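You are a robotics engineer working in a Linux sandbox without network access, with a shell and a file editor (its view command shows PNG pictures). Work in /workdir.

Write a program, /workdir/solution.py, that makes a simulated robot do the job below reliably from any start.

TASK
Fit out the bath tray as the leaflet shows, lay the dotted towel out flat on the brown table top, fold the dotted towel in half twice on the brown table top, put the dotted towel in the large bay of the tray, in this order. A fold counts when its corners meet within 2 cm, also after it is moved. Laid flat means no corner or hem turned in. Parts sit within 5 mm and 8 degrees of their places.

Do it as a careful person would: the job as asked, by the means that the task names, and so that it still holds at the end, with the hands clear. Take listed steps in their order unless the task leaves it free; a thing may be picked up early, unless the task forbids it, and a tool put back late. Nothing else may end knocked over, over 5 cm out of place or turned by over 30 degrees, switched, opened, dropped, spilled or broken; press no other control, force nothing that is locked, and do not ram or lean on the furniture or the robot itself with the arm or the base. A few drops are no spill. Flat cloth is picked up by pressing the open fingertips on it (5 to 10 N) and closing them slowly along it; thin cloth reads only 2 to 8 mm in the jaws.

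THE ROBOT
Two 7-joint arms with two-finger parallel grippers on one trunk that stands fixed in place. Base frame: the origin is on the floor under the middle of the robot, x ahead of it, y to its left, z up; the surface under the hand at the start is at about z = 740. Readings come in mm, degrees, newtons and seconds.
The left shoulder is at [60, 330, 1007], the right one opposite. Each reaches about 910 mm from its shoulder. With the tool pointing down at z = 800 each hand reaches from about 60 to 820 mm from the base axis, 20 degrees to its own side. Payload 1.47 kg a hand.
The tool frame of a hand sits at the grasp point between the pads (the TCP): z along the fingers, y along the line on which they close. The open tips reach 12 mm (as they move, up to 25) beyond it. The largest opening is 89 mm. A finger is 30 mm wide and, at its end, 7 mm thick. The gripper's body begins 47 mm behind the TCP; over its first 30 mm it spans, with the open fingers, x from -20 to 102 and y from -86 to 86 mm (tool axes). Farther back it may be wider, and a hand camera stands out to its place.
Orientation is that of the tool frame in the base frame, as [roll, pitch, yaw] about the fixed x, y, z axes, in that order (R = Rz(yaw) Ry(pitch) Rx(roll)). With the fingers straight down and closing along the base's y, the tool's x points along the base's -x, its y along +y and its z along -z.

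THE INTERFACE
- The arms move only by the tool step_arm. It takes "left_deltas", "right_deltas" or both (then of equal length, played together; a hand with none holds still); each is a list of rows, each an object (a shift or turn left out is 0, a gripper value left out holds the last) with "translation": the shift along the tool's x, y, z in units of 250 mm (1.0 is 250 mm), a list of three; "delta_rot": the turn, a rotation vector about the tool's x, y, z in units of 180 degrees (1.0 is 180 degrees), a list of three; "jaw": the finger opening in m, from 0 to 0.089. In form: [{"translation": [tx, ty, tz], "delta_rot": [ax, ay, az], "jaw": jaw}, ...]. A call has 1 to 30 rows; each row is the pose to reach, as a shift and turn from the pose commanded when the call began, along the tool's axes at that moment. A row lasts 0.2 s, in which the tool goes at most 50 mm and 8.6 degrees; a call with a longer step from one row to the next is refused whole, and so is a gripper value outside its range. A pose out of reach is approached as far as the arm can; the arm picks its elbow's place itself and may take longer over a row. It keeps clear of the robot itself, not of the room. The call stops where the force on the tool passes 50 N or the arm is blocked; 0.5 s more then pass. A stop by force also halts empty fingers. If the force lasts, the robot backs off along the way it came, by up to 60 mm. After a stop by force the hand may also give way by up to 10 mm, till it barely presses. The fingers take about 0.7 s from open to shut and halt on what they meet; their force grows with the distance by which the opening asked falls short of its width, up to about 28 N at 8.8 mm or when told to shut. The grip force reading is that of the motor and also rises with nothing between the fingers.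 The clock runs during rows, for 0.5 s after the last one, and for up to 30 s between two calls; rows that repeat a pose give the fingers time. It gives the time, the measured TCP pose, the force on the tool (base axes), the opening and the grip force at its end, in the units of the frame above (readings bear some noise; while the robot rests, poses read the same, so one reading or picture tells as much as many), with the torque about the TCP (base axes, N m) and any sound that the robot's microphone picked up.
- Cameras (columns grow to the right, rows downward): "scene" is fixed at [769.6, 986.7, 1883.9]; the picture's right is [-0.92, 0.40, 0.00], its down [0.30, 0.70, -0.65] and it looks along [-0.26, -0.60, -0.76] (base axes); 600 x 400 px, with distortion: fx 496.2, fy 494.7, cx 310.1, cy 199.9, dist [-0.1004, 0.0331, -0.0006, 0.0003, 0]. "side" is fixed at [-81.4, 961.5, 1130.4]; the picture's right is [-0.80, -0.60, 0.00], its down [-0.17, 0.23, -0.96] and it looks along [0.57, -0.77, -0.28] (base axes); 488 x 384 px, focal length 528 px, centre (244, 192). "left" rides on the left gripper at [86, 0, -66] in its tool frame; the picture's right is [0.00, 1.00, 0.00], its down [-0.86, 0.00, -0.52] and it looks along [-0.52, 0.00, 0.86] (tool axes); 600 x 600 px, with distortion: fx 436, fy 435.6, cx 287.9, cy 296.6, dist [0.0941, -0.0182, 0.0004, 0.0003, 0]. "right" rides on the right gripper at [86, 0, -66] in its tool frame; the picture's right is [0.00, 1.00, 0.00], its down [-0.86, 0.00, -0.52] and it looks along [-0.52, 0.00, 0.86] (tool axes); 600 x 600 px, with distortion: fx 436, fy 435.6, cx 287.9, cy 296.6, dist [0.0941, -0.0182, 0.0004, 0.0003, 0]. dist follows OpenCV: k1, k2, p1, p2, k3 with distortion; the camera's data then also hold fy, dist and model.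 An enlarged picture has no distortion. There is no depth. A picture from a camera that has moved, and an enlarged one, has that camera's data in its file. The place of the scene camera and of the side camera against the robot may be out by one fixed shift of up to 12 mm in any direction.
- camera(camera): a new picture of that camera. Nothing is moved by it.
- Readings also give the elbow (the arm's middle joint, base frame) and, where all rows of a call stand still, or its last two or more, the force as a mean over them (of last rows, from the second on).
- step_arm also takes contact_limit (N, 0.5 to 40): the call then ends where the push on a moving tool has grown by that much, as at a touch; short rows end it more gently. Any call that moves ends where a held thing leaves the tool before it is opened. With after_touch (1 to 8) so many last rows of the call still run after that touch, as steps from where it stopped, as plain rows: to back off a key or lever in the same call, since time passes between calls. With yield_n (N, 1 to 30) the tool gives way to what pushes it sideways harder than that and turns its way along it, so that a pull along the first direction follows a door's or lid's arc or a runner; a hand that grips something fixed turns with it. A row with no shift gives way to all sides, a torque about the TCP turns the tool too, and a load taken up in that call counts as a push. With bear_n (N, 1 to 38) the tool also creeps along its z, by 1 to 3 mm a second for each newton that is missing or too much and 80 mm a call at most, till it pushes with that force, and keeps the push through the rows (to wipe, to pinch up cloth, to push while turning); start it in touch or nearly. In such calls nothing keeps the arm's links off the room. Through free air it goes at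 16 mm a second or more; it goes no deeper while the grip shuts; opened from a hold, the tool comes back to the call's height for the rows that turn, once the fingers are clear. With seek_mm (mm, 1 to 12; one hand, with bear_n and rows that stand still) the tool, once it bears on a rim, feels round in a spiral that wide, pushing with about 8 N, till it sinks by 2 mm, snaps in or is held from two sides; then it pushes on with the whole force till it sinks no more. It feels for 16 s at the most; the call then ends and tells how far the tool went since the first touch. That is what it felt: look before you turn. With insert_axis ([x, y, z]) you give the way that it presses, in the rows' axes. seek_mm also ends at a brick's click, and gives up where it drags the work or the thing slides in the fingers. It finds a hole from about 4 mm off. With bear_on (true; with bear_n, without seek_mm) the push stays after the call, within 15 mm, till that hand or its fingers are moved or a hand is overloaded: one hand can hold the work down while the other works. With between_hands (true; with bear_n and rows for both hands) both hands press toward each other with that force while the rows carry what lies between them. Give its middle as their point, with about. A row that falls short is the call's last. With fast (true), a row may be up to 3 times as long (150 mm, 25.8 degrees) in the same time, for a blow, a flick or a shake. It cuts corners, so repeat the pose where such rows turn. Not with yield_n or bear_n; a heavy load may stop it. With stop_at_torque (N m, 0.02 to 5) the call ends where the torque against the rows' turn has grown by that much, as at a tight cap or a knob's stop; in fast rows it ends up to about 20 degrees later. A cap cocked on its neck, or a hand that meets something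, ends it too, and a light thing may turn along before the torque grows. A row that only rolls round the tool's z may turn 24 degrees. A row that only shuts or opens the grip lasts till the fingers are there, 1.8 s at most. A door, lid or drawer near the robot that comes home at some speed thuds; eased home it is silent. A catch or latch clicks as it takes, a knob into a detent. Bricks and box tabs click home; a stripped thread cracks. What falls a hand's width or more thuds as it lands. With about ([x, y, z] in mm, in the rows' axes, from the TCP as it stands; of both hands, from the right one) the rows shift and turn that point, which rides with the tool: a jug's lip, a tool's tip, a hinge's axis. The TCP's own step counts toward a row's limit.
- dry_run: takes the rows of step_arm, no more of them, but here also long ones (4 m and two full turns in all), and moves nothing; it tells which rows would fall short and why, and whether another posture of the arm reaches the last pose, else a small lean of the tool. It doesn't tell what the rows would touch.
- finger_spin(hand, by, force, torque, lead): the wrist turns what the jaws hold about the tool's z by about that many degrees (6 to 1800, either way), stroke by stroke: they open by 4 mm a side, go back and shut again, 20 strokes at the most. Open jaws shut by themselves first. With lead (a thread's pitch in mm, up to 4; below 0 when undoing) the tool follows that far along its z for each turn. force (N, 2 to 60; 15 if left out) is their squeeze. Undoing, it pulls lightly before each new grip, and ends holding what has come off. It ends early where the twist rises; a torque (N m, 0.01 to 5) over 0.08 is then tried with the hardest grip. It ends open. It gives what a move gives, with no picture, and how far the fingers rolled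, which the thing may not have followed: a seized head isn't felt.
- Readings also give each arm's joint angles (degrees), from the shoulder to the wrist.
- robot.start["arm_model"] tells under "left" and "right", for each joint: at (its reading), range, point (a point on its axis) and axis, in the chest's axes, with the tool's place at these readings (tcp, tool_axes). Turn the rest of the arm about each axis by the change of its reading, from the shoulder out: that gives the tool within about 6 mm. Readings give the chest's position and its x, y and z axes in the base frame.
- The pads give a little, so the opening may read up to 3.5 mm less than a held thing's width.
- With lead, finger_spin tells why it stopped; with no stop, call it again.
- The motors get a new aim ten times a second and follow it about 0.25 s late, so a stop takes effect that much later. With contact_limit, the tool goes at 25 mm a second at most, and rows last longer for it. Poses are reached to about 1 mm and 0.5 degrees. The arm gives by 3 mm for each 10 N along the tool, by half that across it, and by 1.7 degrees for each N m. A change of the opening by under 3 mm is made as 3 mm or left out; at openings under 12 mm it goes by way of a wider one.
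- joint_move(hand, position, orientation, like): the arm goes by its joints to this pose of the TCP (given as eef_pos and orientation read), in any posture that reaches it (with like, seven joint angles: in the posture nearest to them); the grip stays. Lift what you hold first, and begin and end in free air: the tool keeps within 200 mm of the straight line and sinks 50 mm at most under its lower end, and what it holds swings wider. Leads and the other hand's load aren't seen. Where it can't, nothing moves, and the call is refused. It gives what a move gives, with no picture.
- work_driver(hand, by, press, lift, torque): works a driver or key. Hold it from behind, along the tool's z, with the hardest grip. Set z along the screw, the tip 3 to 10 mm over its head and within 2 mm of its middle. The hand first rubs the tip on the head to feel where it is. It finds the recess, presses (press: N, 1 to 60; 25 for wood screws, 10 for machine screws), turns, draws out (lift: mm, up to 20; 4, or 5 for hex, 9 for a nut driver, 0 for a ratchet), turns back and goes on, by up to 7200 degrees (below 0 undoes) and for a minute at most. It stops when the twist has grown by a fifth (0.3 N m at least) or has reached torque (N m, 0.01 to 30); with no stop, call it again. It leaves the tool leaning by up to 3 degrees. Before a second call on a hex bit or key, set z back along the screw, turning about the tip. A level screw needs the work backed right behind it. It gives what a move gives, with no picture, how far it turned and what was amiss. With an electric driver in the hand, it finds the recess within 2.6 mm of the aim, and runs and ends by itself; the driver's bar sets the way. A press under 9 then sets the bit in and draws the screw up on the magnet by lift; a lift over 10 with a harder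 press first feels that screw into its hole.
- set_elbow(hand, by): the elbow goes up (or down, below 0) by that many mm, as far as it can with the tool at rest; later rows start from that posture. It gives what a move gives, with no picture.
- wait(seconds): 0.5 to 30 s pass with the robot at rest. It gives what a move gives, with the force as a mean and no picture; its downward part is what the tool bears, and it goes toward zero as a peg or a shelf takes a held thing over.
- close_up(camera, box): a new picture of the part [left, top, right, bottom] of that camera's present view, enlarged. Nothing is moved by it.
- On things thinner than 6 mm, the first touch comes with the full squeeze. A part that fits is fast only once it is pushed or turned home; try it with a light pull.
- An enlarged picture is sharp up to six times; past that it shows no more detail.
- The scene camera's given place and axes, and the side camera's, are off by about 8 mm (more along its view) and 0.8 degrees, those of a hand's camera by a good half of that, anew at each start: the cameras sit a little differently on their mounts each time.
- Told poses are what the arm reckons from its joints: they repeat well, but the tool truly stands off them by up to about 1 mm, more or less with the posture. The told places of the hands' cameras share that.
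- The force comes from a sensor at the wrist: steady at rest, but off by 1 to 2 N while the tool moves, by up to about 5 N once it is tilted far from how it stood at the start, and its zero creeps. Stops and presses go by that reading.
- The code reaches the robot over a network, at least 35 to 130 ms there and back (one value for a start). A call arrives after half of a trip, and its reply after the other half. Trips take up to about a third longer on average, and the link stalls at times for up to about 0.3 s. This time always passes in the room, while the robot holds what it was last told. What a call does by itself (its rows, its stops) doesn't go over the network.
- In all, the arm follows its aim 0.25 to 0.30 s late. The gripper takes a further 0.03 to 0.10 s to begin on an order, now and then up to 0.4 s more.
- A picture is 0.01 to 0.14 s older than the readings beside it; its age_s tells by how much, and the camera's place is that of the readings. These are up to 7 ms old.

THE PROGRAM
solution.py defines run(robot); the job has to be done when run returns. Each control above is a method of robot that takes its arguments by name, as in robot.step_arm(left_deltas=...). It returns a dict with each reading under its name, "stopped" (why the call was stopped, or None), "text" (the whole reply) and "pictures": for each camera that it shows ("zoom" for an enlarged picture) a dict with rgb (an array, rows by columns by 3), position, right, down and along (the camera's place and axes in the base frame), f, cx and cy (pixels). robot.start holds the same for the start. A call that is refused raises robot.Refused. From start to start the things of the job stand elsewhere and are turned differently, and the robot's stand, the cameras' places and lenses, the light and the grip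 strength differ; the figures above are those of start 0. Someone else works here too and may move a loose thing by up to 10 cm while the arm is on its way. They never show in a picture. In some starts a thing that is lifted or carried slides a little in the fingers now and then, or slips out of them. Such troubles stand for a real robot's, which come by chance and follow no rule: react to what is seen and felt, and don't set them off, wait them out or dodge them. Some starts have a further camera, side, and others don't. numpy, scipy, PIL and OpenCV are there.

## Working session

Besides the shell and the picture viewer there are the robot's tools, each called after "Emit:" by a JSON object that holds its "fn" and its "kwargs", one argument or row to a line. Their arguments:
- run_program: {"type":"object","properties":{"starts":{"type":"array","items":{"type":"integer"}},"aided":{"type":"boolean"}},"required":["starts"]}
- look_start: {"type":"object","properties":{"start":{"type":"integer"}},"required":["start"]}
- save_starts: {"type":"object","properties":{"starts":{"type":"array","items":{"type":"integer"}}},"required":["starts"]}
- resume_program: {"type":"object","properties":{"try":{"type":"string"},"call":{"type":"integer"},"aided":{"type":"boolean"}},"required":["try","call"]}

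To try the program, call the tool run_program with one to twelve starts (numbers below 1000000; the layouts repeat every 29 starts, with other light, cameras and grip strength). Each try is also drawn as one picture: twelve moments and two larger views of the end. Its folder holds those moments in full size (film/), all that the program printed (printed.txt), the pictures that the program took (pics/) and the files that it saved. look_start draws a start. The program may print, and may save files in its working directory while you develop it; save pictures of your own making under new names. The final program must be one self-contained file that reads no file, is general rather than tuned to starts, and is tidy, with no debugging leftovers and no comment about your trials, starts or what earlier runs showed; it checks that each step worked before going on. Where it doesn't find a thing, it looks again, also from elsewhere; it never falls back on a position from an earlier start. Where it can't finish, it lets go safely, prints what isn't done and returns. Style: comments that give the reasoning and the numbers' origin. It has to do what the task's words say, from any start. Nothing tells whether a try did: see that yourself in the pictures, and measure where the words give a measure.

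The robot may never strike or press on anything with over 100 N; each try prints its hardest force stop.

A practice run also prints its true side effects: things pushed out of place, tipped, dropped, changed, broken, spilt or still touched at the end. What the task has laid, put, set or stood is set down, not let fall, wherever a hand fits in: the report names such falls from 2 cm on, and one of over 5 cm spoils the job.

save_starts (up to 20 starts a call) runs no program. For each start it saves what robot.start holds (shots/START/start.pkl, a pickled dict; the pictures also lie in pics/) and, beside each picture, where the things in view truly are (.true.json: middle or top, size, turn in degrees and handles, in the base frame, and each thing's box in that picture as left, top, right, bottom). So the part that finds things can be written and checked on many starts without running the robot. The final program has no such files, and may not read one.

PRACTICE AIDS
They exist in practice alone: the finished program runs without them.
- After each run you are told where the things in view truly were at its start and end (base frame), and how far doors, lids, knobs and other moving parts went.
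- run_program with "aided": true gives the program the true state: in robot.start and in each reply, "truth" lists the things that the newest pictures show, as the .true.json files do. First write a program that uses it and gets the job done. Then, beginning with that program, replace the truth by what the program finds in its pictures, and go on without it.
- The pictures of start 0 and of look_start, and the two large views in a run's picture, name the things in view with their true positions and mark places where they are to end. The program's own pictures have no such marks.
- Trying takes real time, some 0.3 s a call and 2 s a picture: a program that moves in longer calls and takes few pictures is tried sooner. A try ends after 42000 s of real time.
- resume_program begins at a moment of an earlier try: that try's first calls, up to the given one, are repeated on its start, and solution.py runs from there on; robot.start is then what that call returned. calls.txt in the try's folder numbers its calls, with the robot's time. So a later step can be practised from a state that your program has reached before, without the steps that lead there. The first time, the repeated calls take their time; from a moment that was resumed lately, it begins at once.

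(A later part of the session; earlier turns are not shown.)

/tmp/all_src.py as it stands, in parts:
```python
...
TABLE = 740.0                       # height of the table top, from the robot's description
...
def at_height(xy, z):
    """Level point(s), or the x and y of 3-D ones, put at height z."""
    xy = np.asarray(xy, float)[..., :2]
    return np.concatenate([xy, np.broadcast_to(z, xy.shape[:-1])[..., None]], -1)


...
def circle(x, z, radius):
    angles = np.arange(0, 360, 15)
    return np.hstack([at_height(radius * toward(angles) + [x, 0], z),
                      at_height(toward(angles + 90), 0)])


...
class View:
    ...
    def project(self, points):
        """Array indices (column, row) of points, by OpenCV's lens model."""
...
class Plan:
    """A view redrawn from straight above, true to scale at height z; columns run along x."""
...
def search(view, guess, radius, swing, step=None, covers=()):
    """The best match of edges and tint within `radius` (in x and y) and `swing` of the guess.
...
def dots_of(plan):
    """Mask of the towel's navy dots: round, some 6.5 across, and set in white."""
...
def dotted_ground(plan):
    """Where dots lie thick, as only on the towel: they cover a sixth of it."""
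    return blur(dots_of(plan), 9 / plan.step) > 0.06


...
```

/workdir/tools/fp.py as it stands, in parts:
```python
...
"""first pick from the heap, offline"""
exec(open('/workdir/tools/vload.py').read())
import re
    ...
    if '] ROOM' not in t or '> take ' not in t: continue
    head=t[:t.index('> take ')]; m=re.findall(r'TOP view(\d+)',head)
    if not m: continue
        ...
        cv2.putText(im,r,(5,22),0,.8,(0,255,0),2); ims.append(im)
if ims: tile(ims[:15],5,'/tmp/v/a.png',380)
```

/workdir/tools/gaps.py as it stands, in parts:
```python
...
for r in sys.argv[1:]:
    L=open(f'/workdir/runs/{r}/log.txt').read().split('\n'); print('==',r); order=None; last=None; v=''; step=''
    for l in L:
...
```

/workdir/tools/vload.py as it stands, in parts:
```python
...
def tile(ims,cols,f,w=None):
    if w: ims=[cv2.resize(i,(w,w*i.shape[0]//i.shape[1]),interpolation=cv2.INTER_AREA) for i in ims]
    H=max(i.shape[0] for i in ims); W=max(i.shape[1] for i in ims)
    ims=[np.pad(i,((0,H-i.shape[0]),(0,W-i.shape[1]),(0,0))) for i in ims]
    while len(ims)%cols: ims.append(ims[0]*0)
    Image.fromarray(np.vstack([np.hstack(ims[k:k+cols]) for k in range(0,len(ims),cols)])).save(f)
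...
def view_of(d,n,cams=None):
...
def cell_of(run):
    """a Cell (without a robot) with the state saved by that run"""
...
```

```bash
cd /workdir; cat src/e_cell.py
```

```text
# ---------------------------------------------------------------------------------------------
# What stands where, and how to move and look among it
# ---------------------------------------------------------------------------------------------

PARTS = (SOAP, DISH, GREEN, ORANGE, PLAIN, STAND)   # easiest first: each one found is masked out
SHOULDERS = grid([135], [*range(-330, -200, 30), *range(210, 331, 30)], range(950, 1071, 30))
PLATE = grid(range(30, 151, 10), range(-330, 331, 10), [TABLE])  # on which the arms stand

# Camera places and forward leans from which the hands see the table, well above the leaflet.
LOOKOUTS = {'left': [((520, 330, 1220), 20), ((420, 480, 1180), 20), ((740, 420, 1200), 26),
                     ((700, 160, 1200), 26)],
            'right': [((520, -330, 1220), 20), ((720, -200, 1200), 32)]}
MORE_LOOKOUTS = {'left': [((560, 560, 1150), 20), ((430, 120, 1150), 20), ((760, 300, 1120), 42)],
                 'right': [((500, -60, 1150), 20), ((620, -440, 1150), 26)]}


def camera_pose(hand, eye, heading, lean):
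    """The pose that puts the hand's camera at `eye`."""
    pose = np.array([*eye, heading, *lean], float)
    return in_range(hand, shifted(pose, -tool_axes(pose) @ LENS))


def hand_blocks(opening):
    """Blocks round the fingertips, fingers, knuckles, body, camera and wrist (tool axes)."""
    tip, half = tip_length(opening), opening / 2
    return np.array([[(-15, -half - 12, tip - 40), (15, half + 12, tip)],
                     [(-18, -half - 24, tip - 55), (18, half + 24, tip - 40)],
                     [(-18, -half - 42, -110), (18, half + 42, tip - 55)],
                     [(-25, -55, -110), (40, 55, -47)],
                     [(40, -27, -110), (108, 27, -47)],
                     [(-48, -48, -300), (60, 48, -110)]])


def hand_parts(pose, opening):
    """Points all over each of those blocks."""
    return [pose[:3] + grid(*np.linspace(low, high, 6).T) @ tool_axes(pose).T
            for low, high in hand_blocks(opening)]


def clearance(pose, opening, points, floor=True):
    """The least gap between the hand and these points, or between its body and the table."""
    axes, blocks = tool_axes(pose), hand_blocks(opening)
    local = (points - pose[:3]) @ axes
    outside = np.maximum(blocks[:, :1] - local, local - blocks[:, 1:])
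    lowest = pose[2] + (blocks[1:] * axes[2]).min(1).sum(1).min()
    return min(norm(np.maximum(outside, 0)).min(initial=500), lowest - TABLE * floor)


def arms_meet(poses, margin=0):
    """Seen from above, a wrist has to stay 130 from the other forearm, and the hands 8 apart."""
    wrists = {hand: (pose[:3] - 247 * tool_axes(pose)[:, 2])[:2] for hand, pose in poses.items()}
    arms = min(norm(np.linspace(wrists[hand], shoulder(hand)[:2]) - wrists[OTHER[hand]]).min()
               for hand in SIDE)
    hands = clearance(poses['left'], 30, np.vstack(hand_parts(poses['right'], 30)), floor=False)
    return min(arms - 130, hands - 8) < margin


class Cell(Arms):
    """The robot with its picture of the table."""

    def __init__(self, robot):
        super().__init__(robot)
        self.cameras = {hand: Camera() for hand in SIDE}
        self.things = {}                    # by shape, as last seen
        self.loads = {}                     # by hand: the part it holds, in the tool's axes
        self.lost = {}                      # by shape: where a missing part last was
        self.leaflet = self.walls = np.empty((0, 3))
        self.heap = np.empty((0, 3))        # points over the crumpled towel
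        self.table_edge = None

    # Moving ------------------------------------------------------------------------------------

    def obstacles(self, *but):
        skins = [thing.skin for shape, thing in self.things.items() if shape not in but]
        return np.vstack([SHOULDERS, self.leaflet, self.walls, *skins])

    def hand_parts(self, hand):
        return hand_parts(self.pose(hand), self.opening(hand))

    def load_at(self, hand, pose):
        load, axes = self.loads[hand], tool_axes(pose)
        return Thing(load.shape, pose[:3] + axes @ load.centre, axes @ load.axes)

    def routes(self, hand, start, goal):
        """Ways from one pose to another: straight, then ever higher and farther round.

        With a load, round is better than over: what slips from low down mostly stays standing.
        """
        yield [goal]
        detours = ((0, 0), (-100, 0), (-50, 120), (-200, 0), (-50, 250), (80, 120), (100, 0))
        dislike = 5 if hand in self.loads else 0.5
        ways = sorted(itertools.product(detours, (0, 20, 45, 90, 150)),
                      key=lambda way: norm(way[0]) + dislike * way[1])
        for (ahead, aside), rise in ways:
            height = max(start[2], goal[2]) + rise
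            first, last = lifted_to(start, height), lifted_to(goal, height)
            middle = (first[:3] + last[:3]) / 2 + [ahead, SIDE[hand] * aside, 0]
            detour = [np.array([*middle, *end[3:]]) for end in (first, last)] if ahead else []
            yield [shifted((start + goal) / 2, [ahead, SIDE[hand] * aside, rise]), goal]
            yield [first, *detour, last, goal]
            if detour:
                yield [*detour, goal]

    def travel(self, hand, goal, opening=None):
        """Go through free air, by the first route that keeps the hand and its load clear."""
        self.mind_elbow(hand)
        points = np.vstack([self.obstacles(), *self.hand_parts(OTHER[hand])])
        tree, heap = cKDTree(points), cKDTree(self.heap)
        widest = max(self.opening(hand), opening or 0)

        def gap(pose):
            if not 2 < spare_reach(hand, pose) < 518 or abs(wrist_roll(hand, pose)) > 175:
                return -50.0
            # If need be, the towel may be brushed.
            gaps = [clearance(pose, widest, points), clearance(pose, widest, self.heap) + 2]
            if hand in self.loads:
                load = self.load_at(hand, pose)
                gaps += [tree.query(load.skin)[0].min(), heap.query(load.skin)[0].min() + 2,
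                         load.skin[:, 2].min() - TABLE,
                         load.centre[0] - self.table_edge]      # never over the floor
            return min(gaps)

        start = self.pose(hand)
        ends = [(end[:3], max(gap(end) - 2, 1)) for end in (start, goal)]

        def room(pose):
            """The share of the wanted gap; that is 16, but less close to a cramped end."""
            return gap(pose) / min(16, *(had + norm(pose[:3] - end) / 10 for end, had in ends))

        best = (0, None)
        for route in self.routes(hand, start, goal):
            poses = [pose for a, b in zip([start, *route], route)
                     for pose in np.linspace(a, b, int(abs(b - a).max() / 20) + 2)[1:]]
            shares = list(itertools.takewhile(lambda share: share > best[0], map(room, poses)))
            if len(shares) == len(poses):
                best = (min(shares), route)
            if best[0] >= 1:
                break
        if best[1] is None:
            raise Trouble(f'there is no clear way for the {hand} hand')
        self.move({hand: best[1]}, opening=opening)

    def park(self, hand):
        """Wait out on the arm's own side, out of the other hand's way and sight."""
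        tray = self.things[TRAY].centre[1]
        place = at_height((380, tray - 140) if hand == 'right' else
                          (min(self.table_edge + 60, 380), max(tray + 890, 540)), 1020)
        if norm(place - self.place(hand)) > 20:
            roll = np.clip(wrist_roll(hand, self.pose(hand)), -120, 120)
            heading = angle_of(place - shoulder(hand)) + SIDE[hand] * (180 + roll)
            self.travel(hand, np.array([*place, heading, 0, 0]), OPEN)
            if abs(self.readings[hand + '_joint angles'][2]) > 25:      # the upper arm is twisted
                with contextlib.suppress(Trouble):
                    self.by_joints(hand, self.pose(hand))

    # Looking -----------------------------------------------------------------------------------

    def look(self, hand):
        camera = self.cameras[hand]
        picture = self.call('camera', camera=hand)['pictures'][hand]
        view = View(picture, camera, self.place(hand), self.axes(hand), self.opening(hand))
        if camera.table_tones is None:
            # The upper half of the first view is mostly table, and what lies on it is paler.
            pixels = tones(blur(view.rgb[:300], 2)).reshape(-1, 3)
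            camera.table_tones = np.median(pixels[pixels[:, 2] < np.quantile(pixels[:, 2], 0.7)], 0)
        return view

    def look_from(self, hand, eye, lean):
        self.travel(hand, camera_pose(hand, eye, 180, (lean, 0)), OPEN)
        return self.look(hand)

    def scan(self, hand, lookouts):
        self.park(OTHER[hand])
        return [self.look_from(hand, *lookout) for lookout in lookouts[hand]]

    def look_at(self, hand, point, distance, heading, slant=31):
        """View a point from about this heading, `slant` degrees off the vertical."""
        points = np.vstack([self.obstacles(), self.heap, *self.hand_parts(OTHER[hand])])
        changes = grid(np.arange(-180, 180, 15), (0, -15, 15, -30), (0, 60, 120))
        for spin, tip, farther in sorted(changes, key=lambda change: abs(change) @ [1, 2, 0.5]):
            ahead = toward(heading + spin)
            way = toward(slant + tip)
            eye = point - (distance + farther) * np.array([*ahead * way[1], -way[0]])
            pose = camera_pose(hand, eye, heading + spin, ahead * (slant + tip - 31))
            if (reachable(hand, pose) and clearance(pose, OPEN, points) > 20
                    and not arms_meet({hand: pose, OTHER[hand]: self.pose(OTHER[hand])}, 90)):
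                self.travel(hand, pose, OPEN)
                return self.look(hand)
        raise Trouble(f'the {hand} hand cannot get a view of {np.round(point)}')

    def covers(self, shape):
        """What may hide part of this shape from a camera above, or be taken for it."""
        known = self.things.get(shape)
        top = known.skin[:, 2].max() if known else TABLE
        others = [thing.skin for thing in self.things.values() if thing.shape not in (shape, TRAY)]
        others += [self.things[TRAY].world(wall) for wall in TRAY_WALLS]
        loads = [self.load_at(hand, self.pose(hand)).skin for hand in self.loads]
        pictured = [] if known else [self.leaflet]
        return [skin for skin in others if skin[:, 2].max() > top + 3] + loads + pictured

    def recheck(self, view, shape):
        """Update a thing from this view, as it may have been moved; tells if it was found.

        The tray's many parallel edges also match a little way off, so its place is kept while
        it still fits there.
        """
        known, covers = self.things[shape], self.covers(shape)
        if shape is TRAY:
            thing = confirm(view, known, 2, covers, STILL, 0.3)
            if is_sure(thing, 1.3):
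                return True
        else:
            thing = confirm(view, known, 15, covers)
        if not is_sure(thing, 1.6):
            guess, step = known, 2.5 if shape is TRAY else 1.3
            for radius in (130, 40):
                guess = search(view, guess, radius, min(known.period / 2, 45), step, covers)
            guess = confirm(view, guess, 8, covers)
            thing = best_of([thing, guess]) if is_sure(guess) else thing
        if not is_sure(thing, 0.4 if norm(thing.centre - known.centre) < 4 else 1):
            return False
        for part in list(self.things.values()):
            if shape is TRAY and part.sunk:
                self.things[part.shape] = part.riding(known, thing)
        self.things[shape] = thing
        return True

    def view_tray(self, heading=165):
        """A fresh picture of the narrow bays from end to end, which also updates the tray."""
        self.park('left')
        for distance in (290, 420):
            view = self.look_at('right', self.things[TRAY].world([10, 75, 35]), distance, heading)
            if self.recheck(view, TRAY):
                return view
        raise Trouble('the tray is no longer where it was')

    def matches(self, views, shape, rests):
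        """Likely places of a missing part anywhere on the table, the best first."""
        guesses = [Thing.on_table(shape, (self.table_edge + 330, 100), rest) for rest in rests]
        found = [seek(view, guess, np.array([330, 680]), self.covers(shape))
                 for view, guess in itertools.product(views, guesses)]
        return sorted((each for each in found if is_sure(each, 0.7)), key=lambda each: -each.score)

    def examine(self, shape, place):
        """Look for a missing part near this place; tells if it was found.

        One picture fits several ways of resting, but only the true one fits from all sides.
        """
        hand = 'left' if place[1] > 0 else 'right'
        self.park(OTHER[hand])
        views = self.circle_over(hand, at_height(place, TABLE + 20), 310)
        covers = self.covers(shape)
        in_tray = (abs(self.things[TRAY].local(place)) < TRAY.size / 2)[:2].all()
        on_towel = norm((self.heap - place)[:, :2]).min(initial=99) < 30
        lifts = (0, 6, 14, 24) if on_towel else (0, 6) if in_tray else [0]
        found = []
        for view, rest, lift in itertools.product(views[::2], shape.rests, lifts):
            thing = seek(view, Thing.on_table(shape, place, rest).moved(lift * UP), 120, covers)
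            if is_sure(thing, 0.6):
                thing.score = np.mean([confirm(each, thing, 2, covers, STILL).score
                                       for each in views])
                found.append(thing)
        if is_sure(best_of(found), 0.9):
            self.things[shape] = best_of(found)
        return shape in self.things

    def find(self, shape):
        """Look for a missing part where it last was, then all over the table."""
        def places():
            if shape in self.lost:
                yield self.lost.pop(shape)
            for lookouts in (LOOKOUTS, MORE_LOOKOUTS):
                views = self.scan('right', lookouts) + self.scan('left', lookouts)
                found = self.matches(views, shape, shape.rests)
                for _ in range(3):
                    yield from (each.centre for each in found[:1])
                    found = [each for each in found if norm(each.centre - found[0].centre) > 90]

        for place in places():
            with contextlib.suppress(Trouble):
                if self.examine(shape, place):
                    return
        raise Trouble(f'the {shape.name} was not found')

    def calibrate(self, views, shapes):
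        """Find how the camera truly sits on the hand: things stay put while the hand turns.

        Each view is first matched by itself, and at several heights: at a wrong scale, the two
        edges of a wall get mixed up.
        """
        sightings = []
        for view, shape in itertools.product(views, shapes):
            known, covers = self.things[shape], self.covers(shape)
            if Sighting(view, known, 1).share_in_sight > 0.45:
                thing = best_of(confirm(view, known.moved(rise * UP), 35, covers, FLOATING, 0.45)
                                for rise in ((-14, -7, 0, 7, 14) if shape is TRAY else [0]))
                if is_sure(thing):
                    sightings.append(Sighting(view, thing, 1.2, covers))

        def fitted(chosen):
            camera, things = views[0].camera, {shape: self.things[shape] for shape in shapes}
            camera.mount = np.zeros(6)
            for slack in (10, 2, 0.7, 0.7):
                things = dict(zip(shapes, adjust(chosen, things.values(), RESTING, camera, slack)))
                pairs = [(each.view, things[each.thing.shape]) for each in sightings]
                if slack < 1:
                    chosen = [Sighting(*pair, 1.2, self.covers(pair[1].shape)) for pair in pairs]
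            return sum(search(*pair, 1, 0).score for pair in pairs), camera.mount, things

        # Among few matches a wrong one leads the fit astray, so each is also left out in turn.
        fits = [fitted([each for each in sightings if each is not left_out])
                for left_out in [None, *sightings * (2 < len(sightings) < 7)] if sightings]
        if fits:
            _, views[0].camera.mount, things = max(fits, key=lambda fit: fit[0])
            self.things.update(things)

    def circle_over(self, hand, point, distance):
        """Views of one point from headings that lie far apart."""
        bearing = angle_of(point - shoulder(hand))
        return [self.look_at(hand, point, distance, bearing + SIDE[hand] * (180 + roll))
                for roll in (-140, -70, 10)]

    def straighten(self):
        """Go up to the first lookouts by the joints: elbows up, and the last joints mid-range."""
        self.glide({hand: lifted_to(self.pose(hand), 1100) for hand in SIDE}, opening=OPEN)
        for hand in sorted(SIDE, key=lambda hand: SIDE[hand] * self.place(hand)[1]):
            eye, lean = LOOKOUTS[hand][0]
            self.by_joints(hand, camera_pose(hand, eye, 180, (lean, 0)))

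    def survey(self):
        """Find the tray, the table's edge, the leaflet and the parts, and calibrate the cameras."""
        self.straighten()
        views = {hand: [self.look_from(hand, *lookout) for lookout in LOOKOUTS[hand]]
                 for hand in ('right', 'left')}
        self.find_tray(views['right'])
        tray = self.things[TRAY]
        every = views['left'] + views['right']
        self.note_room(every)
        for shape in PARTS:
            part = best_of(self.matches(views['left'], shape, [UPRIGHT]))
            if is_sure(part):
                self.things[shape] = part

        parts = [shape for shape in PARTS if shape in self.things]
        if parts:
            handy = min((self.things[shape].centre for shape in parts),
                        key=lambda centre: norm(centre[:2] - (480, 330)))
            self.calibrate(views['left'] + self.circle_over('left', handy, 290), parts)
        self.park('left')
        close = self.circle_over('right', tray.world([0, 80, 21]), 215)
        self.calibrate(views['right'] + close, [TRAY])
        self.note_room(every)
        for shape in PARTS:
            if shape not in self.things:
                with contextlib.suppress(Trouble):
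                    self.find(shape)

    def note_room(self, views):
        """The room's walls may stand just behind the 690 deep table and close right of the tray."""
        tray = self.things[TRAY]
        self.table_edge = find_table_edge(views, tray)
        back, side, heights = self.table_edge + 700, tray.centre[1] - 370, range(740, 1400, 40)
        self.walls = np.vstack([grid([back], np.arange(side, 800, 40), heights),
                                grid(np.arange(100, back, 40), [side], heights)])
        self.find_leaflet(views)
        self.note_heap(views)

    def find_tray(self, views):
        more = (self.look_from('right', *lookout) for lookout in MORE_LOOKOUTS['right'])
        for view in itertools.chain(views, more):
            tray = search(view, Thing.on_table(TRAY, view.eye, UPRIGHT), 240, 180, 3)
            self.things[TRAY] = confirm(view, tray, 12)
            if is_sure(confirm(view, tray, 12, freedom=FLOATING)):
                return
        raise Trouble('the tray was not found')

    def find_leaflet(self, views):
        """Its edge scores about 2, but half of that while the cameras still disagree by 20 mm."""
        low, high = np.array([self.table_edge, -600]), np.array([self.table_edge + 690, 600])
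        more = ([self.look_from(hand, *lookout) for lookout in MORE_LOOKOUTS[hand]]
                for hand in SIDE)
        for extra, least in zip(itertools.chain([[]], more), (1.2, 1.2, 0.6)):
            views += extra
            leaflet = find_leaflet(views, low, high, [self.things[TRAY].skin], least)
            if leaflet is not None:
                self.leaflet = leaflet
                return
        raise Trouble('the leaflet was not found')

    def note_heap(self, views):
        """Mark where the crumpled towel lies: it rises to some 70 mm in its middle."""
        votes = 0
        for view in views:
            plan = Plan(view, (self.table_edge, -600), (1000, 600), TABLE + 15, 1.5, [self.leaflet])
            votes = votes + plan.seen * (dotted_ground(plan) - 0.45)
        count, labels, stats, _ = cv2.connectedComponentsWithStats((votes > 0).astype(np.uint8))
        if count > 1:
            towel = labels == 1 + stats[1:, cv2.CC_STAT_AREA].argmax()
            towel = cv2.morphologyEx(towel.astype(np.uint8), cv2.MORPH_CLOSE, disc(14))
            depth = cv2.distanceTransform(cv2.dilate(towel, disc(3)), cv2.DIST_L2, 3)[::7, ::7]
            heights = TABLE + np.minimum(10 + 1.5 * plan.step * depth, 70)
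            self.heap = at_height(plan.xy[::7, ::7], heights)[depth > 0]
```

```bash
cd /workdir; cat src/d_scene.py; cat tools/vload.py; grep -h "> set_down" runs/057_start*/log.txt | cut -c1-90 | awk '{print $6,$7,$8,$9}' | sort | uniq -c | sort -rn | head -30
```

```text
# True matches score about 0.6 by their edges and as much again by their tint. The stand has no
# tint of its own, and a white label hides part of the two coloured bottles'.
PASS_MARKS = {STAND: 0.4, GREEN: 0.56, ORANGE: 0.56}


def is_sure(thing, strictness=1.0):
    return thing is not None and thing.score > strictness * PASS_MARKS.get(thing.shape, 0.72)


def best_of(things):
    return max(filter(None, things), key=lambda thing: thing.score, default=None)


def confirm(view, guess, radius, covers=(), freedom=RESTING, least=0.6):
    """Measure a thing that is about where it is thought to be."""
    thing = search(view, guess, radius, 4 if guess.period else 0, covers=covers)
    return measure(view, thing, covers, freedom, least)


def seek(view, guess, reach, covers):
    """The best match for a part that rests like the guess, within `reach` of it in x and y."""
    low = np.maximum(guess.centre[:2] - reach, view.eye[:2] - 380)
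    high = np.minimum(guess.centre[:2] + reach, view.eye[:2] + 380)
    if (high - low).min() < 130:
        return None

    def near(xy, radius, step):
        there = guess.moved(at_height(xy - guess.centre[:2], 0))
        return search(view, there, radius, guess.period / 2, step, covers)

    found = []
    if guess.shape.tint is None:
        found.append(near((low + high) / 2, (high - low) / 2, 1.6))
    else:
        plan = Plan(view, low, high, guess.centre[2], 2, covers)
        tinted = plan.likeness(guess.shape.tint) * ~dotted_ground(plan)
        patches = blur(tinted, 4) - 0.8 * blur(tinted, 20)      # of a part's size, not a wall's
        for _ in range(4):
            _, peak, _, spot = cv2.minMaxLoc(patches)
            if peak > 0.12:
                found.append(near(plan.xy[spot[::-1]], 45, 1.3))
                cv2.circle(patches, spot, 25, 0, -1)
    return best_of(confirm(view, thing, 6, covers, least=0.9) for thing in found)


def dots_of(plan):
    """Mask of the towel's navy dots: round, some 6.5 across, and set in white."""
    red = plan.tones[..., 0] + plan.tones[..., 2]
    ground = cv2.morphologyEx(red.astype(np.float32), cv2.MORPH_CLOSE, disc(5.5 / plan.step))
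    dark = ((ground - red > 0.55) & (ground > -0.3) & plan.seen).astype(np.uint8)
    count, labels, stats, _ = cv2.connectedComponentsWithStats(dark, connectivity=4)
    cells = np.maximum(stats[:, cv2.CC_STAT_AREA], 1)
    blueness = np.bincount(labels.ravel(), (plan.tones[..., 1] - plan.tones[..., 0]).ravel(), count)
    good = (cells * plan.step ** 2 > 6) & (cells * plan.step ** 2 < 160) & (blueness / cells > 0.5)
    return good[labels] & (dark > 0)


def dotted_ground(plan):
    """Where dots lie thick, as only on the towel: they cover a sixth of it."""
    return blur(dots_of(plan), 9 / plan.step) > 0.06


def find_leaflet(views, low, high, covers, least):
    """Points on the leaflet, a 420 wide board that leans back from a foot plate 193 deep.

    It is found by its lower edge: a step from dark to pale of just that length, with paper
    behind it and the redder table in front of it and beside it.
    """
    step, half = 3.0, 90
    field = 0
    for view in views:
        plan = Plan(view, low - half * step, high + half * step, TABLE + 2, step, covers)
        blue = plan.tones[..., 1] + plan.tones[..., 2]
        pale = np.clip((blue - blur(blue, 4)) / 0.2, -1, 1)
        paper = np.clip((-0.08 - blur(plan.tones[..., 0], 1)) / 0.04, -1, 1)
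        seen = plan.seen & ~dotted_ground(plan) & ((plan.xy > low) & (plan.xy < high)).all(-1)
        field = field + np.dstack([pale, paper, seen]) * seen[..., None]
    field = (field[..., :2] / np.maximum(field[..., 2:], 1)).astype(np.float32)
    cells = np.stack(np.meshgrid(*[np.arange(-half, half + 1) * step] * 2), -1)
    best = (least, None, None)
    for yaw in np.arange(-36, 37, 1.5):
        back, aside = cells @ toward(yaw), abs(cells @ toward(yaw + 90))
        edge = np.sign(back) * (abs(back) < 8) * (aside < 210)
        board = (back > 0) & (back < 12) & (aside < 210)
        around = (abs(back) < 12) & (aside < 260) & ~board
        stamp = np.dstack([edge / abs(edge).sum(), board / board.sum() - around / around.sum()])
        match = cv2.matchTemplate(field, stamp.astype(np.float32), cv2.TM_CCORR)
        _, score, _, spot = cv2.minMaxLoc(match)
        if score > best[0]:
            best = (score, plan.low + np.add(spot, half) * step, yaw)
    _, foot, yaw = best
    if foot is None:
        return None
    share, across = grid(np.linspace(0, 1, 22), np.linspace(-212, 212, 30)).T
    board = np.stack([share * 155, across, share * 265], 1)
    plate = np.stack([share * 193, across, 0 * share], 1)
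    return np.vstack([board, plate]) @ turn(UP * yaw).T + at_height(foot, TABLE)


def find_table_edge(views, tray):
    """x of the table's near edge: the last long, straight edge across in front of the tray."""
    nearest = tray.skin[:, 0].min()
    votes, seen = 0, 0
    for view in views:
        plan = Plan(view, (nearest - 130, -480), (nearest - 20, 480), TABLE, 2)
        votes = votes + cv2.dilate(plan.edge_field()[..., 0], disc(1)).sum(0)
        seen = seen + plan.seen.sum(0)
    votes = votes / np.maximum(seen, 100)
    if votes.max() < 0.2:
        raise Trouble("the table's edge was not found")
    return plan.xy[0, np.flatnonzero(votes > 0.65 * votes.max())[-1], 0] + 1
import pickle,glob,time,sys,os
src=''.join(open(f).read() for f in sorted(glob.glob('/workdir/src/[a-y]_*.py')))
open('/tmp/all_src.py','w').write(src)
exec(compile(src,'/tmp/all_src.py','exec'))
from PIL import Image
NAMES={'bottle stand':STAND,'blue soap dish':DISH,'yuzu soap':SOAP,'small body wash bottle':GREEN,'small conditioner bottle':PLAIN,'small shampoo bottle':ORANGE,'cypress bath tray':TRAY}
def true_things(truth):
    return {NAMES[t['name']]:Thing(NAMES[t['name']],t['centre'],turn(UP*(t['yaw']+90))) for t in truth if t['name'] in NAMES}
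def load(d):
    S=[s for s in pickle.load(open(d+'/shots.pkl','rb')) if any(s['pic'].get('dist',[0]))]
    cams={h:Camera() for h in SIDE}; V=[]; T={}; raw={}
    for s in S:
        v=View(s['pic'],cams[s['hand']],s['pos'],s['rot'],s['w']); v.tag=s['tag']; V.append(v)
        if v.camera.table_tones is None: v.camera.table_tones=np.median(tones(v.rgb[:360]).reshape(-1,3),0)
        T.update(true_things(s['truth'])); raw.update({t['name']:t for t in s['truth']})
    return V,T,raw
def draw(view,things,scale=1):
    im=cv2.resize(view.rgb.astype(np.uint8),None,fx=scale,fy=scale,interpolation=cv2.INTER_CUBIC)
    cs,_=cv2.findContours(view.open_sight,cv2.RETR_LIST,cv2.CHAIN_APPROX_NONE)
    cv2.drawContours(im,[c*scale for c in cs],-1,(255,0,255),1)
    for t in things:
        for p in view.project(t.world(visible_edges(view,t)[:,:3])):
            cv2.circle(im,tuple(int(round(k)) for k in (p+.5)*scale-.5),1,(255,0,0),-1)
    return im
def tile(ims,cols,f,w=None):
    if w: ims=[cv2.resize(i,(w,w*i.shape[0]//i.shape[1]),interpolation=cv2.INTER_AREA) for i in ims]
    H=max(i.shape[0] for i in ims); W=max(i.shape[1] for i in ims)
    ims=[np.pad(i,((0,H-i.shape[0]),(0,W-i.shape[1]),(0,0))) for i in ims]
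    while len(ims)%cols: ims.append(ims[0]*0)
    Image.fromarray(np.vstack([np.hstack(ims[k:k+cols]) for k in range(0,len(ims),cols)])).save(f)
BY={k.name:k for k in NAMES.values()}
def view_of(d,n,cams=None):
    s=pickle.load(open(f'/workdir/runs/{d}/views/{n}.pkl','rb'))
    pic=dict(s['pic']); pic['rgb']=cv2.imdecode(pic['rgb'],1)
    if cams is None: c=Camera(); c.mount=s['mount']
    else: c=cams[s['hand']]
    c.table_tones=s['tones']
    v=View(pic,c,s['pos'],s['rot'],s['w']); v.s=s; v.number=n
    v.things={BY[k]:Thing(BY[k],*t) for k,t in s['things'].items()}
    v.true=true_things(s['truth'] or []); v.raw={t['name']:t for t in s['truth'] or []}
    v.loads={h:Thing(BY[t[0]],s['pos']+s['rot']@t[1],s['rot']@t[2]) for h,t in s['loads'].items() if h==s['hand']}
    return v
np.set_printoptions(precision=2,suppress=True,linewidth=200)
def cell_of(run):
    """a Cell (without a robot) with the state saved by that run"""
    s=pickle.load(open(f'/workdir/runs/{run}/state.pkl','rb')); by={k.name:k for k in NAMES.values()}
    class R: start={}
    c=Cell(R()); c.things={by[n]:Thing(by[n],*v) for n,v in s['things'].items()}; c.leaflet,c.heap,c.table_edge=s['leaflet'],s['heap'],s['edge']
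    for h,(m,t) in s['cams'].items(): c.cameras[h].mount,c.cameras[h].table_tones=m,t
    back,side=c.table_edge+700,c.things[TRAY].centre[1]-370
    c.walls=np.vstack([grid([back],np.arange(side,800,40),range(740,1400,40)),grid(np.arange(100,back,40),[side],range(740,1400,40))])
    return c
      2 right <soap [570.6,60.0,753.0] y0.1
      2 left <soap dish [596.0,60.0,765.0]
      1 right <soap [570.6,60.0,753.0] y0.3
      1 right <soap [570.6,60.0,753.0] y0.2
      1 left <white bottle [590.2,-60.0,785.0]
      1 left <white bottle [535.0,-15.0,785.0]
      1 left <white bottle [530.6,-135.0,785.0]
      1 left <white bottle [515.2,90.0,785.0]
      1 left <white bottle [474.8,-105.0,785.0]
      1 left <white bottle [470.0,-30.0,785.0]
      1 left <white bottle [450.6,90.0,785.0]
      1 left <white bottle [450.5,120.0,785.0]
      1 left <white bottle [315.0,225.0,785.0]
      1 left <soap dish [590.2,-60.0,765.0]
      1 left <soap dish [570.6,60.0,765.0]
      1 left <soap dish [535.0,-15.0,765.0]
      1 left <soap dish [515.2,90.0,765.0]
      1 left <soap dish [474.8,-105.0,765.0]
      1 left <soap dish [450.5,120.0,765.0]
      1 left <soap dish [405.0,105.0,765.0]
      1 left <soap dish [360.0,210.0,765.0]
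      1 left <soap dish [315.0,225.0,765.0]
      1 left <soap [596.0,60.0,753.0] y0.0
      1 left <soap [590.2,-60.0,753.0] y0.0
      1 left <soap [570.6,60.0,753.0] y0.0
      1 left <soap [545.2,90.0,753.0] y0.0
      1 left <soap [535.0,-15.0,753.0] y0.0
      1 left <soap [530.6,-135.0,753.0] y0.0
      1 left <soap [515.0,30.0,753.0] y0.0
      1 left <soap [465.0,90.0,753.0] y0.0
```

```bash
cd /workdir; grep -n "> set_down" runs/057_start380/log.txt | cut -c1-100; cat > /tmp/hp.py <<'E'
exec(open('/workdir/tools/vload.py').read())
ims=[]
for r in sys.argv[1:]:
    c=cell_of(r)
    log=open(f'/workdir/runs/{r}/log.txt').read()
    import re
    n=int(re.search(r'TOP view(\d+)',log)[1])
    for k in ([n] if r[-3:]!='380' else [2,3,43,44]):
        v=view_of(r,k); im=v.rgb.astype(np.uint8).copy()
        for p in v.project(at_height(c.heap,TABLE+8)):
            cv2.circle(im,tuple(int(x) for x in p),2,(255,0,0),-1)
        cv2.putText(im,r[-3:]+':'+str(k),(5,22),0,.8,(0,255,0),2); ims.append(im)
tile(ims,4,'/tmp/v/a.png',400)
E
python3 /tmp/hp.py 057_start380 057_start350 057_start353 057_start357 057_start358 057_start364 057_start369 057_start370 057_start375
```

```text
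111:[37 105s 288r] > set_down left <bottle stand [450.6,90.0,765.0] y0.0 t0.0 s-1.00>
170:[67 163s 354r] > set_down left <green bottle [450.6,90.0,785.0] y0.0 t0.0 s-1.00>
224:[97 217s 414r] > set_down left <white bottle [450.6,90.0,785.0] y0.0 t0.0 s-1.00>
278:[127 271s 475r] > set_down left <orange bottle [450.6,90.0,785.0] y0.0 t0.0 s-1.00>
332:[157 328s 540r] > set_down left <soap dish [570.6,60.0,765.0] y0.0 t0.0 s-1.00>
392:[188 404s 728r] > set_down left <soap [570.6,60.0,753.0] y0.0 t0.0 s-1.00>
427:[206 439s 913r] > set_down right <soap [570.6,60.0,753.0] y0.1 t0.0 s-1.00>
470:[226 475s 1111r] > set_down right <soap [570.6,60.0,753.0] y0.1 t0.0 s-1.00>
542:[261 535s 1356r] > set_down right <soap [570.6,60.0,753.0] y0.2 t0.0 s-1.00>
585:[281 570s 1481r] > set_down right <soap [570.6,60.0,753.0] y0.3 t0.0 s-1.00>
```

View /tmp/v/a.png

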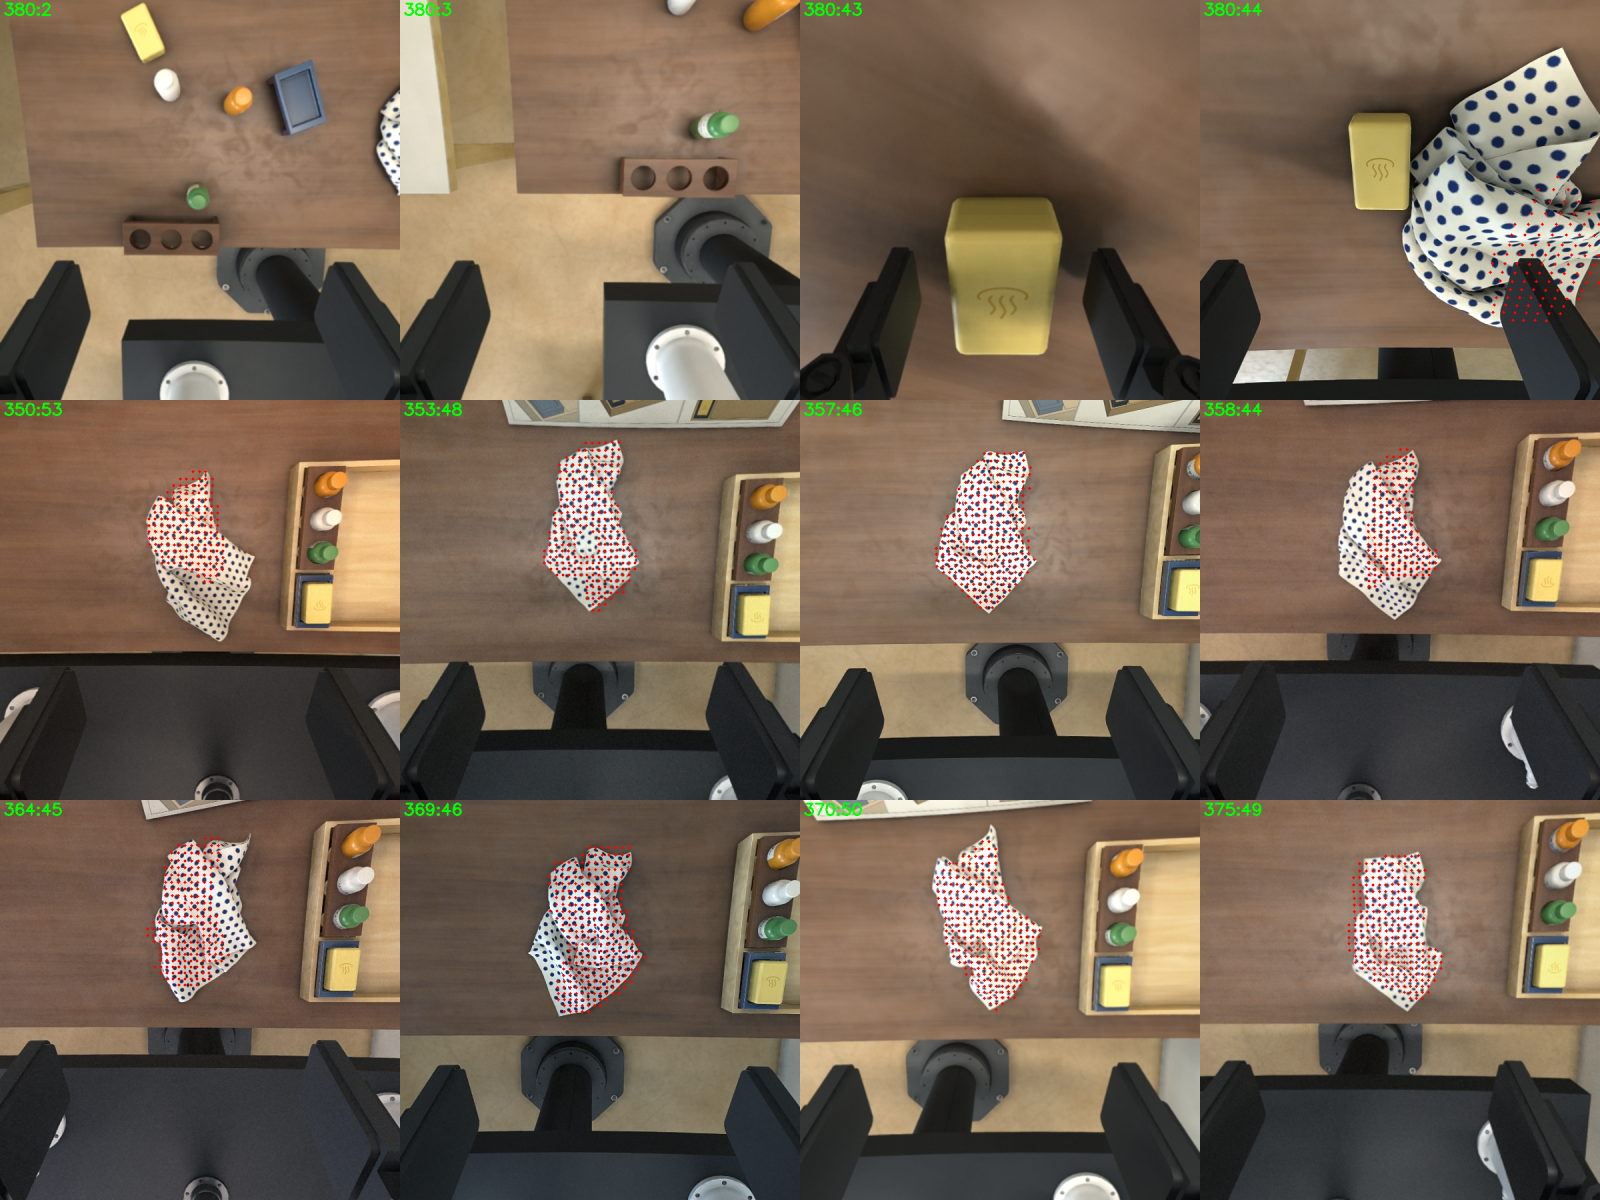

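```bash
cd /workdir; cat > /tmp/hp.py <<'E'
exec(open('/workdir/tools/vload.py').read())
ims=[]
for r in sys.argv[1:]:
    c=cell_of(r)
    for k in (0,1,2,3,4,5):
        v=view_of(r,k,c.cameras)
        plan=Plan(v,(c.table_edge,-300),(c.table_edge+450,300),TABLE+15,1.5,[c.leaflet])
        im=plan.rgb.astype(np.uint8).copy(); im[~plan.seen]//=3
        g=dotted_ground(plan); im[g]=im[g]*.6+np.array([100,0,0]); im[dots_of(plan)]=(0,255,0)
        ims.append(np.ascontiguousarray(im.transpose(1,0,2)[::-1,::-1]))
tile(ims,6,'/tmp/v/a.png',300)
E
python3 /tmp/hp.py 057_start380 057_start350 057_start358 057_start364; cat src/g_cloth.py
```

```text
# ---------------------------------------------------------------------------------------------
# Reading the towel
#
# Its dots stand in 30 rows parallel to the short hems, 13.7 apart both ways, every other row set
# off by half. Places on the cloth are (along the long hem, along the short hem) from a corner.
# A fold cuts through dots and a hem never does, which tells a corner from a mere point.
# ---------------------------------------------------------------------------------------------

LONG, SHORT = 410.0, 320.0
HALF_PITCH = 6.83
GLARE = 1.5             # by how much the white cloth's outline seems to lie outside its hem


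class CornerPattern:
    """The dots round a corner; the row along its short hem is a full one or an offset one."""

    def __init__(self, offset):
        steps = grid(range(-3, 10, 2), range(10))
        steps = steps[((steps[:, 0] // 2 + steps[:, 1] + offset) % 2 == 1) & (steps.sum(1) < 11)]
        dots = HALF_PITCH * steps[np.argsort(steps.max(1) + steps.sum(1) / 2)]
        self.dots = dots[dots.min(1) > 0]
        self.left_out = dots[(dots[:, 0] > 0) & (dots[:, 1] == 0)][:2]  # the hem would cut them
        self.beyond = dots[(dots[:, 0] < 0) & (dots[:, 1] > 0)][:5]

    def carry(self, found, places):
        """Where places on the cloth lie, going by the nearest of the dots found so far."""
        known = np.c_[self.dots[:found.shape[1]], np.ones(found.shape[1])]
        shares = []
        for place in places:
            weights = np.exp(-norm(known[:, :2] - place) / 9)
            shares.append([*place, 1] @ np.linalg.pinv(known * weights[:, None]) * weights)
        return np.array(shares) @ found

    def hems(self, found):
        """What a millimetre along either hem comes to on the table."""
        known = self.dots[:found.shape[1]]
        return np.linalg.pinv(known - known.mean(0)) @ found


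class Tip:
    """A place to take the towel by. A true corner has `hems`: its long and its short one's way."""

    def __init__(self, place, inward, hems=None, score=1.0, free=1.0):
        self.place, self.inward, self.hems = place, unit(inward), hems
        self.score = score      # how surely it is a corner
        self.free = free        # the share of bare table round it
        self.missing = 0.0      # by how much the cloth falls short of it
        self.is_sideways = abs(self.inward[1]) > 0.9

    def bite(self, depth):
        return self.place + depth * self.inward

    def moved(self, shift):
        return Tip(self.place + shift, self.inward)


class Cloth:
    """The towel as one view shows it."""

    def __init__(self, view, centre, radius, z=TABLE + 3, covers=()):
        self.plan = plan = Plan(view, centre[:2] - radius, centre[:2] + radius, z, 0.6, covers)
        dots = dots_of(plan).astype(np.uint8)
        self.dots = plan.low + cv2.connectedComponentsWithStats(dots)[3][1:] * plan.step
        near = plan.seen & (cv2.distanceTransform(1 - dots, cv2.DIST_L2, 3) * plan.step < 13)
        red, blue = np.moveaxis(plan.tones[..., :2] + plan.tones[..., 2:], -1, 0)
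        brightest = cv2.dilate(blur(blue, 1), disc(6 / plan.step))
        # The tray's floor can be as bright as the cloth, but is as warm in colour as the table;
        # white comes out about 0.4 cooler, and the dots more still.
        cool = near * blur(blue - red, 1)
        self.white = (cool > 0.18) & (blue > np.maximum(brightest - 0.5, 0.3))
        self.mask = self.white | (cool > 0.45)
        solid = cv2.morphologyEx(self.mask.astype(np.uint8), cv2.MORPH_CLOSE, disc(3))
        contours, _ = cv2.findContours(cv2.morphologyEx(solid, cv2.MORPH_OPEN, disc(3)),
                                       cv2.RETR_EXTERNAL, cv2.CHAIN_APPROX_NONE)
        contour = max(contours, key=cv2.contourArea, default=np.zeros((1, 1, 2), np.int32))
        self.area = cv2.contourArea(contour) * plan.step ** 2
        self.outline = plan.low + contour[:, 0] * plan.step
        inner_sight = cv2.erode(plan.seen.astype(np.uint8), disc(5), borderValue=0)
        self.cut = self.share(inner_sight, self.outline[None])[0] < 0.5

    def share(self, mask, points):
        return sample(mask.astype(np.float32), (points - self.plan.low) / self.plan.step)

    def match(self, pattern):
        """Try every three neighbouring dots as the first three of a corner.

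        The pattern has to go on from them inward, and to end at both hems with a white margin.
        """
        tree = cKDTree(self.dots)
        near = tree.query(self.dots, 7)[1]
        found = np.vstack([self.dots[near[:, [0, *pair]]]
                           for pair in itertools.permutations(range(1, 7), 2)])
        fit, weights = 0, 1 / pattern.dots[3:].sum(1)
        for place, weight in zip(pattern.dots[3:], weights / weights.sum()):
            guess = pattern.carry(found, [place])
            miss, index = tree.query(guess)
            found = np.hstack([found, np.where(miss[..., None] < 4.5, self.dots[index], guess)])
            fit = fit + weight * np.clip(1.4 - miss[:, 0] / 4, 0, 1)

        def beside_hems(mask, inset, line):
            return np.minimum(*[self.share(mask, pattern.carry(found, places)).mean(1)
                                for places in (grid([inset], line), grid(line, [inset]))])

        margin = beside_hems(self.white, 2.0, np.arange(3, 46, 2))
        free = beside_hems(self.plan.seen & ~self.mask, -5, np.arange(0, 30, 2))
        left_out = self.share(self.white, pattern.carry(found, pattern.left_out + [0, 2])).mean(1)
        goes_on = (tree.query(pattern.carry(found, pattern.beyond))[0] < 3).mean(1)
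        hems = pattern.hems(found[:, :7])
        most, least = np.linalg.svd(hems, compute_uv=False).T
        regular = np.clip(2 * least - 0.6, 0, 1) * np.clip(4.6 - 3 * most, 0, 1)
        scores = fit * regular * margin * (0.5 + 0.5 * left_out) * np.minimum(1.2 - goes_on, 1)
        places = pattern.carry(found, [(0, 0)])[:, 0]
        return [Tip(places[k], hems[k].sum(0), unit(hems[k]), scores[k], free[k])
                for k in np.flatnonzero(scores > 0.62)]

    def corners(self):
        """The true corners that lie open, on the table or on other cloth; the surest first."""
        corners = []
        if len(self.dots) > 12:
            matches = self.match(CornerPattern(0)) + self.match(CornerPattern(1))
            for corner in sorted(matches, key=lambda corner: -corner.score - corner.free):
                if all(norm(corner.place - other.place) > 20 for other in corners):
                    corners.append(corner)
        return corners

    def tips(self):
        """Corners that can be taken alone, then the outline's other sharp points."""
        tips = [corner for corner in self.corners() if corner.free > 0.8]
        arms = unit([np.roll(self.outline, way * 42, 0) - self.outline for way in (1, -1)])
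        inward = unit(arms.sum(0))
        convex = self.share(self.mask, (self.outline + 8 * inward)[None])[0] > 0.5
        whole = ~(self.cut | np.roll(self.cut, 20) | np.roll(self.cut, -20))
        sharpness = np.where(convex & whole, (arms[0] * arms[1]).sum(1), -1)
        for k in np.argsort(-sharpness)[:np.sum(sharpness > -0.75)]:
            if all(norm(self.outline[k] - other.place) > 30 for other in tips):
                tips.append(Tip(self.outline[k], inward[k], score=0.2 + 0.2 * sharpness[k]))
        return tips

    def box(self):
        """The least rectangle round it: its near right, near left, far right, far left corner."""
        points = cv2.boxPoints(cv2.minAreaRect(self.outline.astype(np.float32))).astype(float)
        return points[(points @ grid((-1, 1), (-1, 1)).T).argmax(0)]

    def frame(self):
        """The same four as the hems give them, whatever has become of the corners themselves.

        Each is where the two sides' lines cross, fitted over 90 mm beside what is missing.
        """
        box, frame = self.box(), []
        for k, corner in enumerate(box):
            axes = unit(box[[k ^ 1, k ^ 2]] - corner)
            local, fits = (self.outline - corner) @ axes.T, []
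            start = np.clip(1.5 * norm(local).min() + 8, 30, 90)
            for along, across in (local.T, local.T[::-1]):
                side = (abs(along - start - 45) < 45) & (across < 0.5 * along + 10)
                enough = side.sum() > 30
                fits.append(np.polyfit(along[side], across[side], 1) if enough else (0, 30))
            (slope_a, offset_a), (slope_b, offset_b) = fits
            crossing = np.linalg.solve([[-slope_a, 1], [1, -slope_b]], [offset_a, offset_b])
            frame.append(Tip(corner + (crossing + GLARE) @ axes, axes.sum(0)))
            frame[k].missing = norm(self.outline - frame[k].place).min()
        return frame

    def stray(self, corner):
        """How far the outline's corner is from where it was; nothing if it is out of sight.

        Its very tip may stand up and so seem displaced, so the hems next to it have the last word.
        """
        axes = toward(angle_of(corner.inward) + np.array([-45, 45]))
        local = (self.outline[~self.cut] - corner.place) @ axes.T
        local = local[norm(local) < 100]
        point = min(local, key=sum, default=np.full(2, 99))
        if norm(point) > 58:
            return np.zeros(2)
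        beside = local - point
        sides = (abs(beside[:, ::-1] - 26) < 14) & (abs(beside) < 10)
        return (point + [np.median(across[side]) if side.sum() > 12 else 0
                         for across, side in zip(beside.T, sides.T)]) @ axes

    def onto_side(self, tip, nearest):
        """The tip, moved along y onto the side hem if that shows for 60 mm from x = nearest on."""
        points = self.outline[~self.cut]
        beside = (abs(points - [nearest + 30, tip.place[1]]) < (30, 40)).all(1)
        ahead, aside = (points[beside] - tip.place).T
        if len(ahead) < 40 or np.ptp(ahead) < 25:
            return tip
        slope = np.clip(np.polyfit(ahead, aside, 1)[0], -0.15, 0.15)
        return tip.moved([0, np.median(aside - slope * ahead) + GLARE * np.sign(tip.inward[1])])

    def is_at(self, place):
        points = place + grid((-8, 0, 8), (-8, 0, 8))
        return self.share(self.mask | ~self.plan.seen, points[None]).mean() > 0.3

    def top_corner(self, corner):
        """Where the top layer's own corner lies by this one of the frame; unseen, well inside."""
        places = [each.place for each in self.corners()] + [corner.bite(25)]
        return min(places, key=lambda place: norm(place - corner.place))


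def sides(frame):
    """The lengths of a frame's right, left, near and far side."""
    places = np.array([corner.place for corner in frame])
    return norm(places[[0, 1, 0, 2]] - places[[2, 3, 1, 3]])


def misfit(frame, depth, width):
    """By how much its worst side is off that depth (along x) and width."""
    return abs(sides(frame) - np.repeat((depth, width), 2)).max()
```

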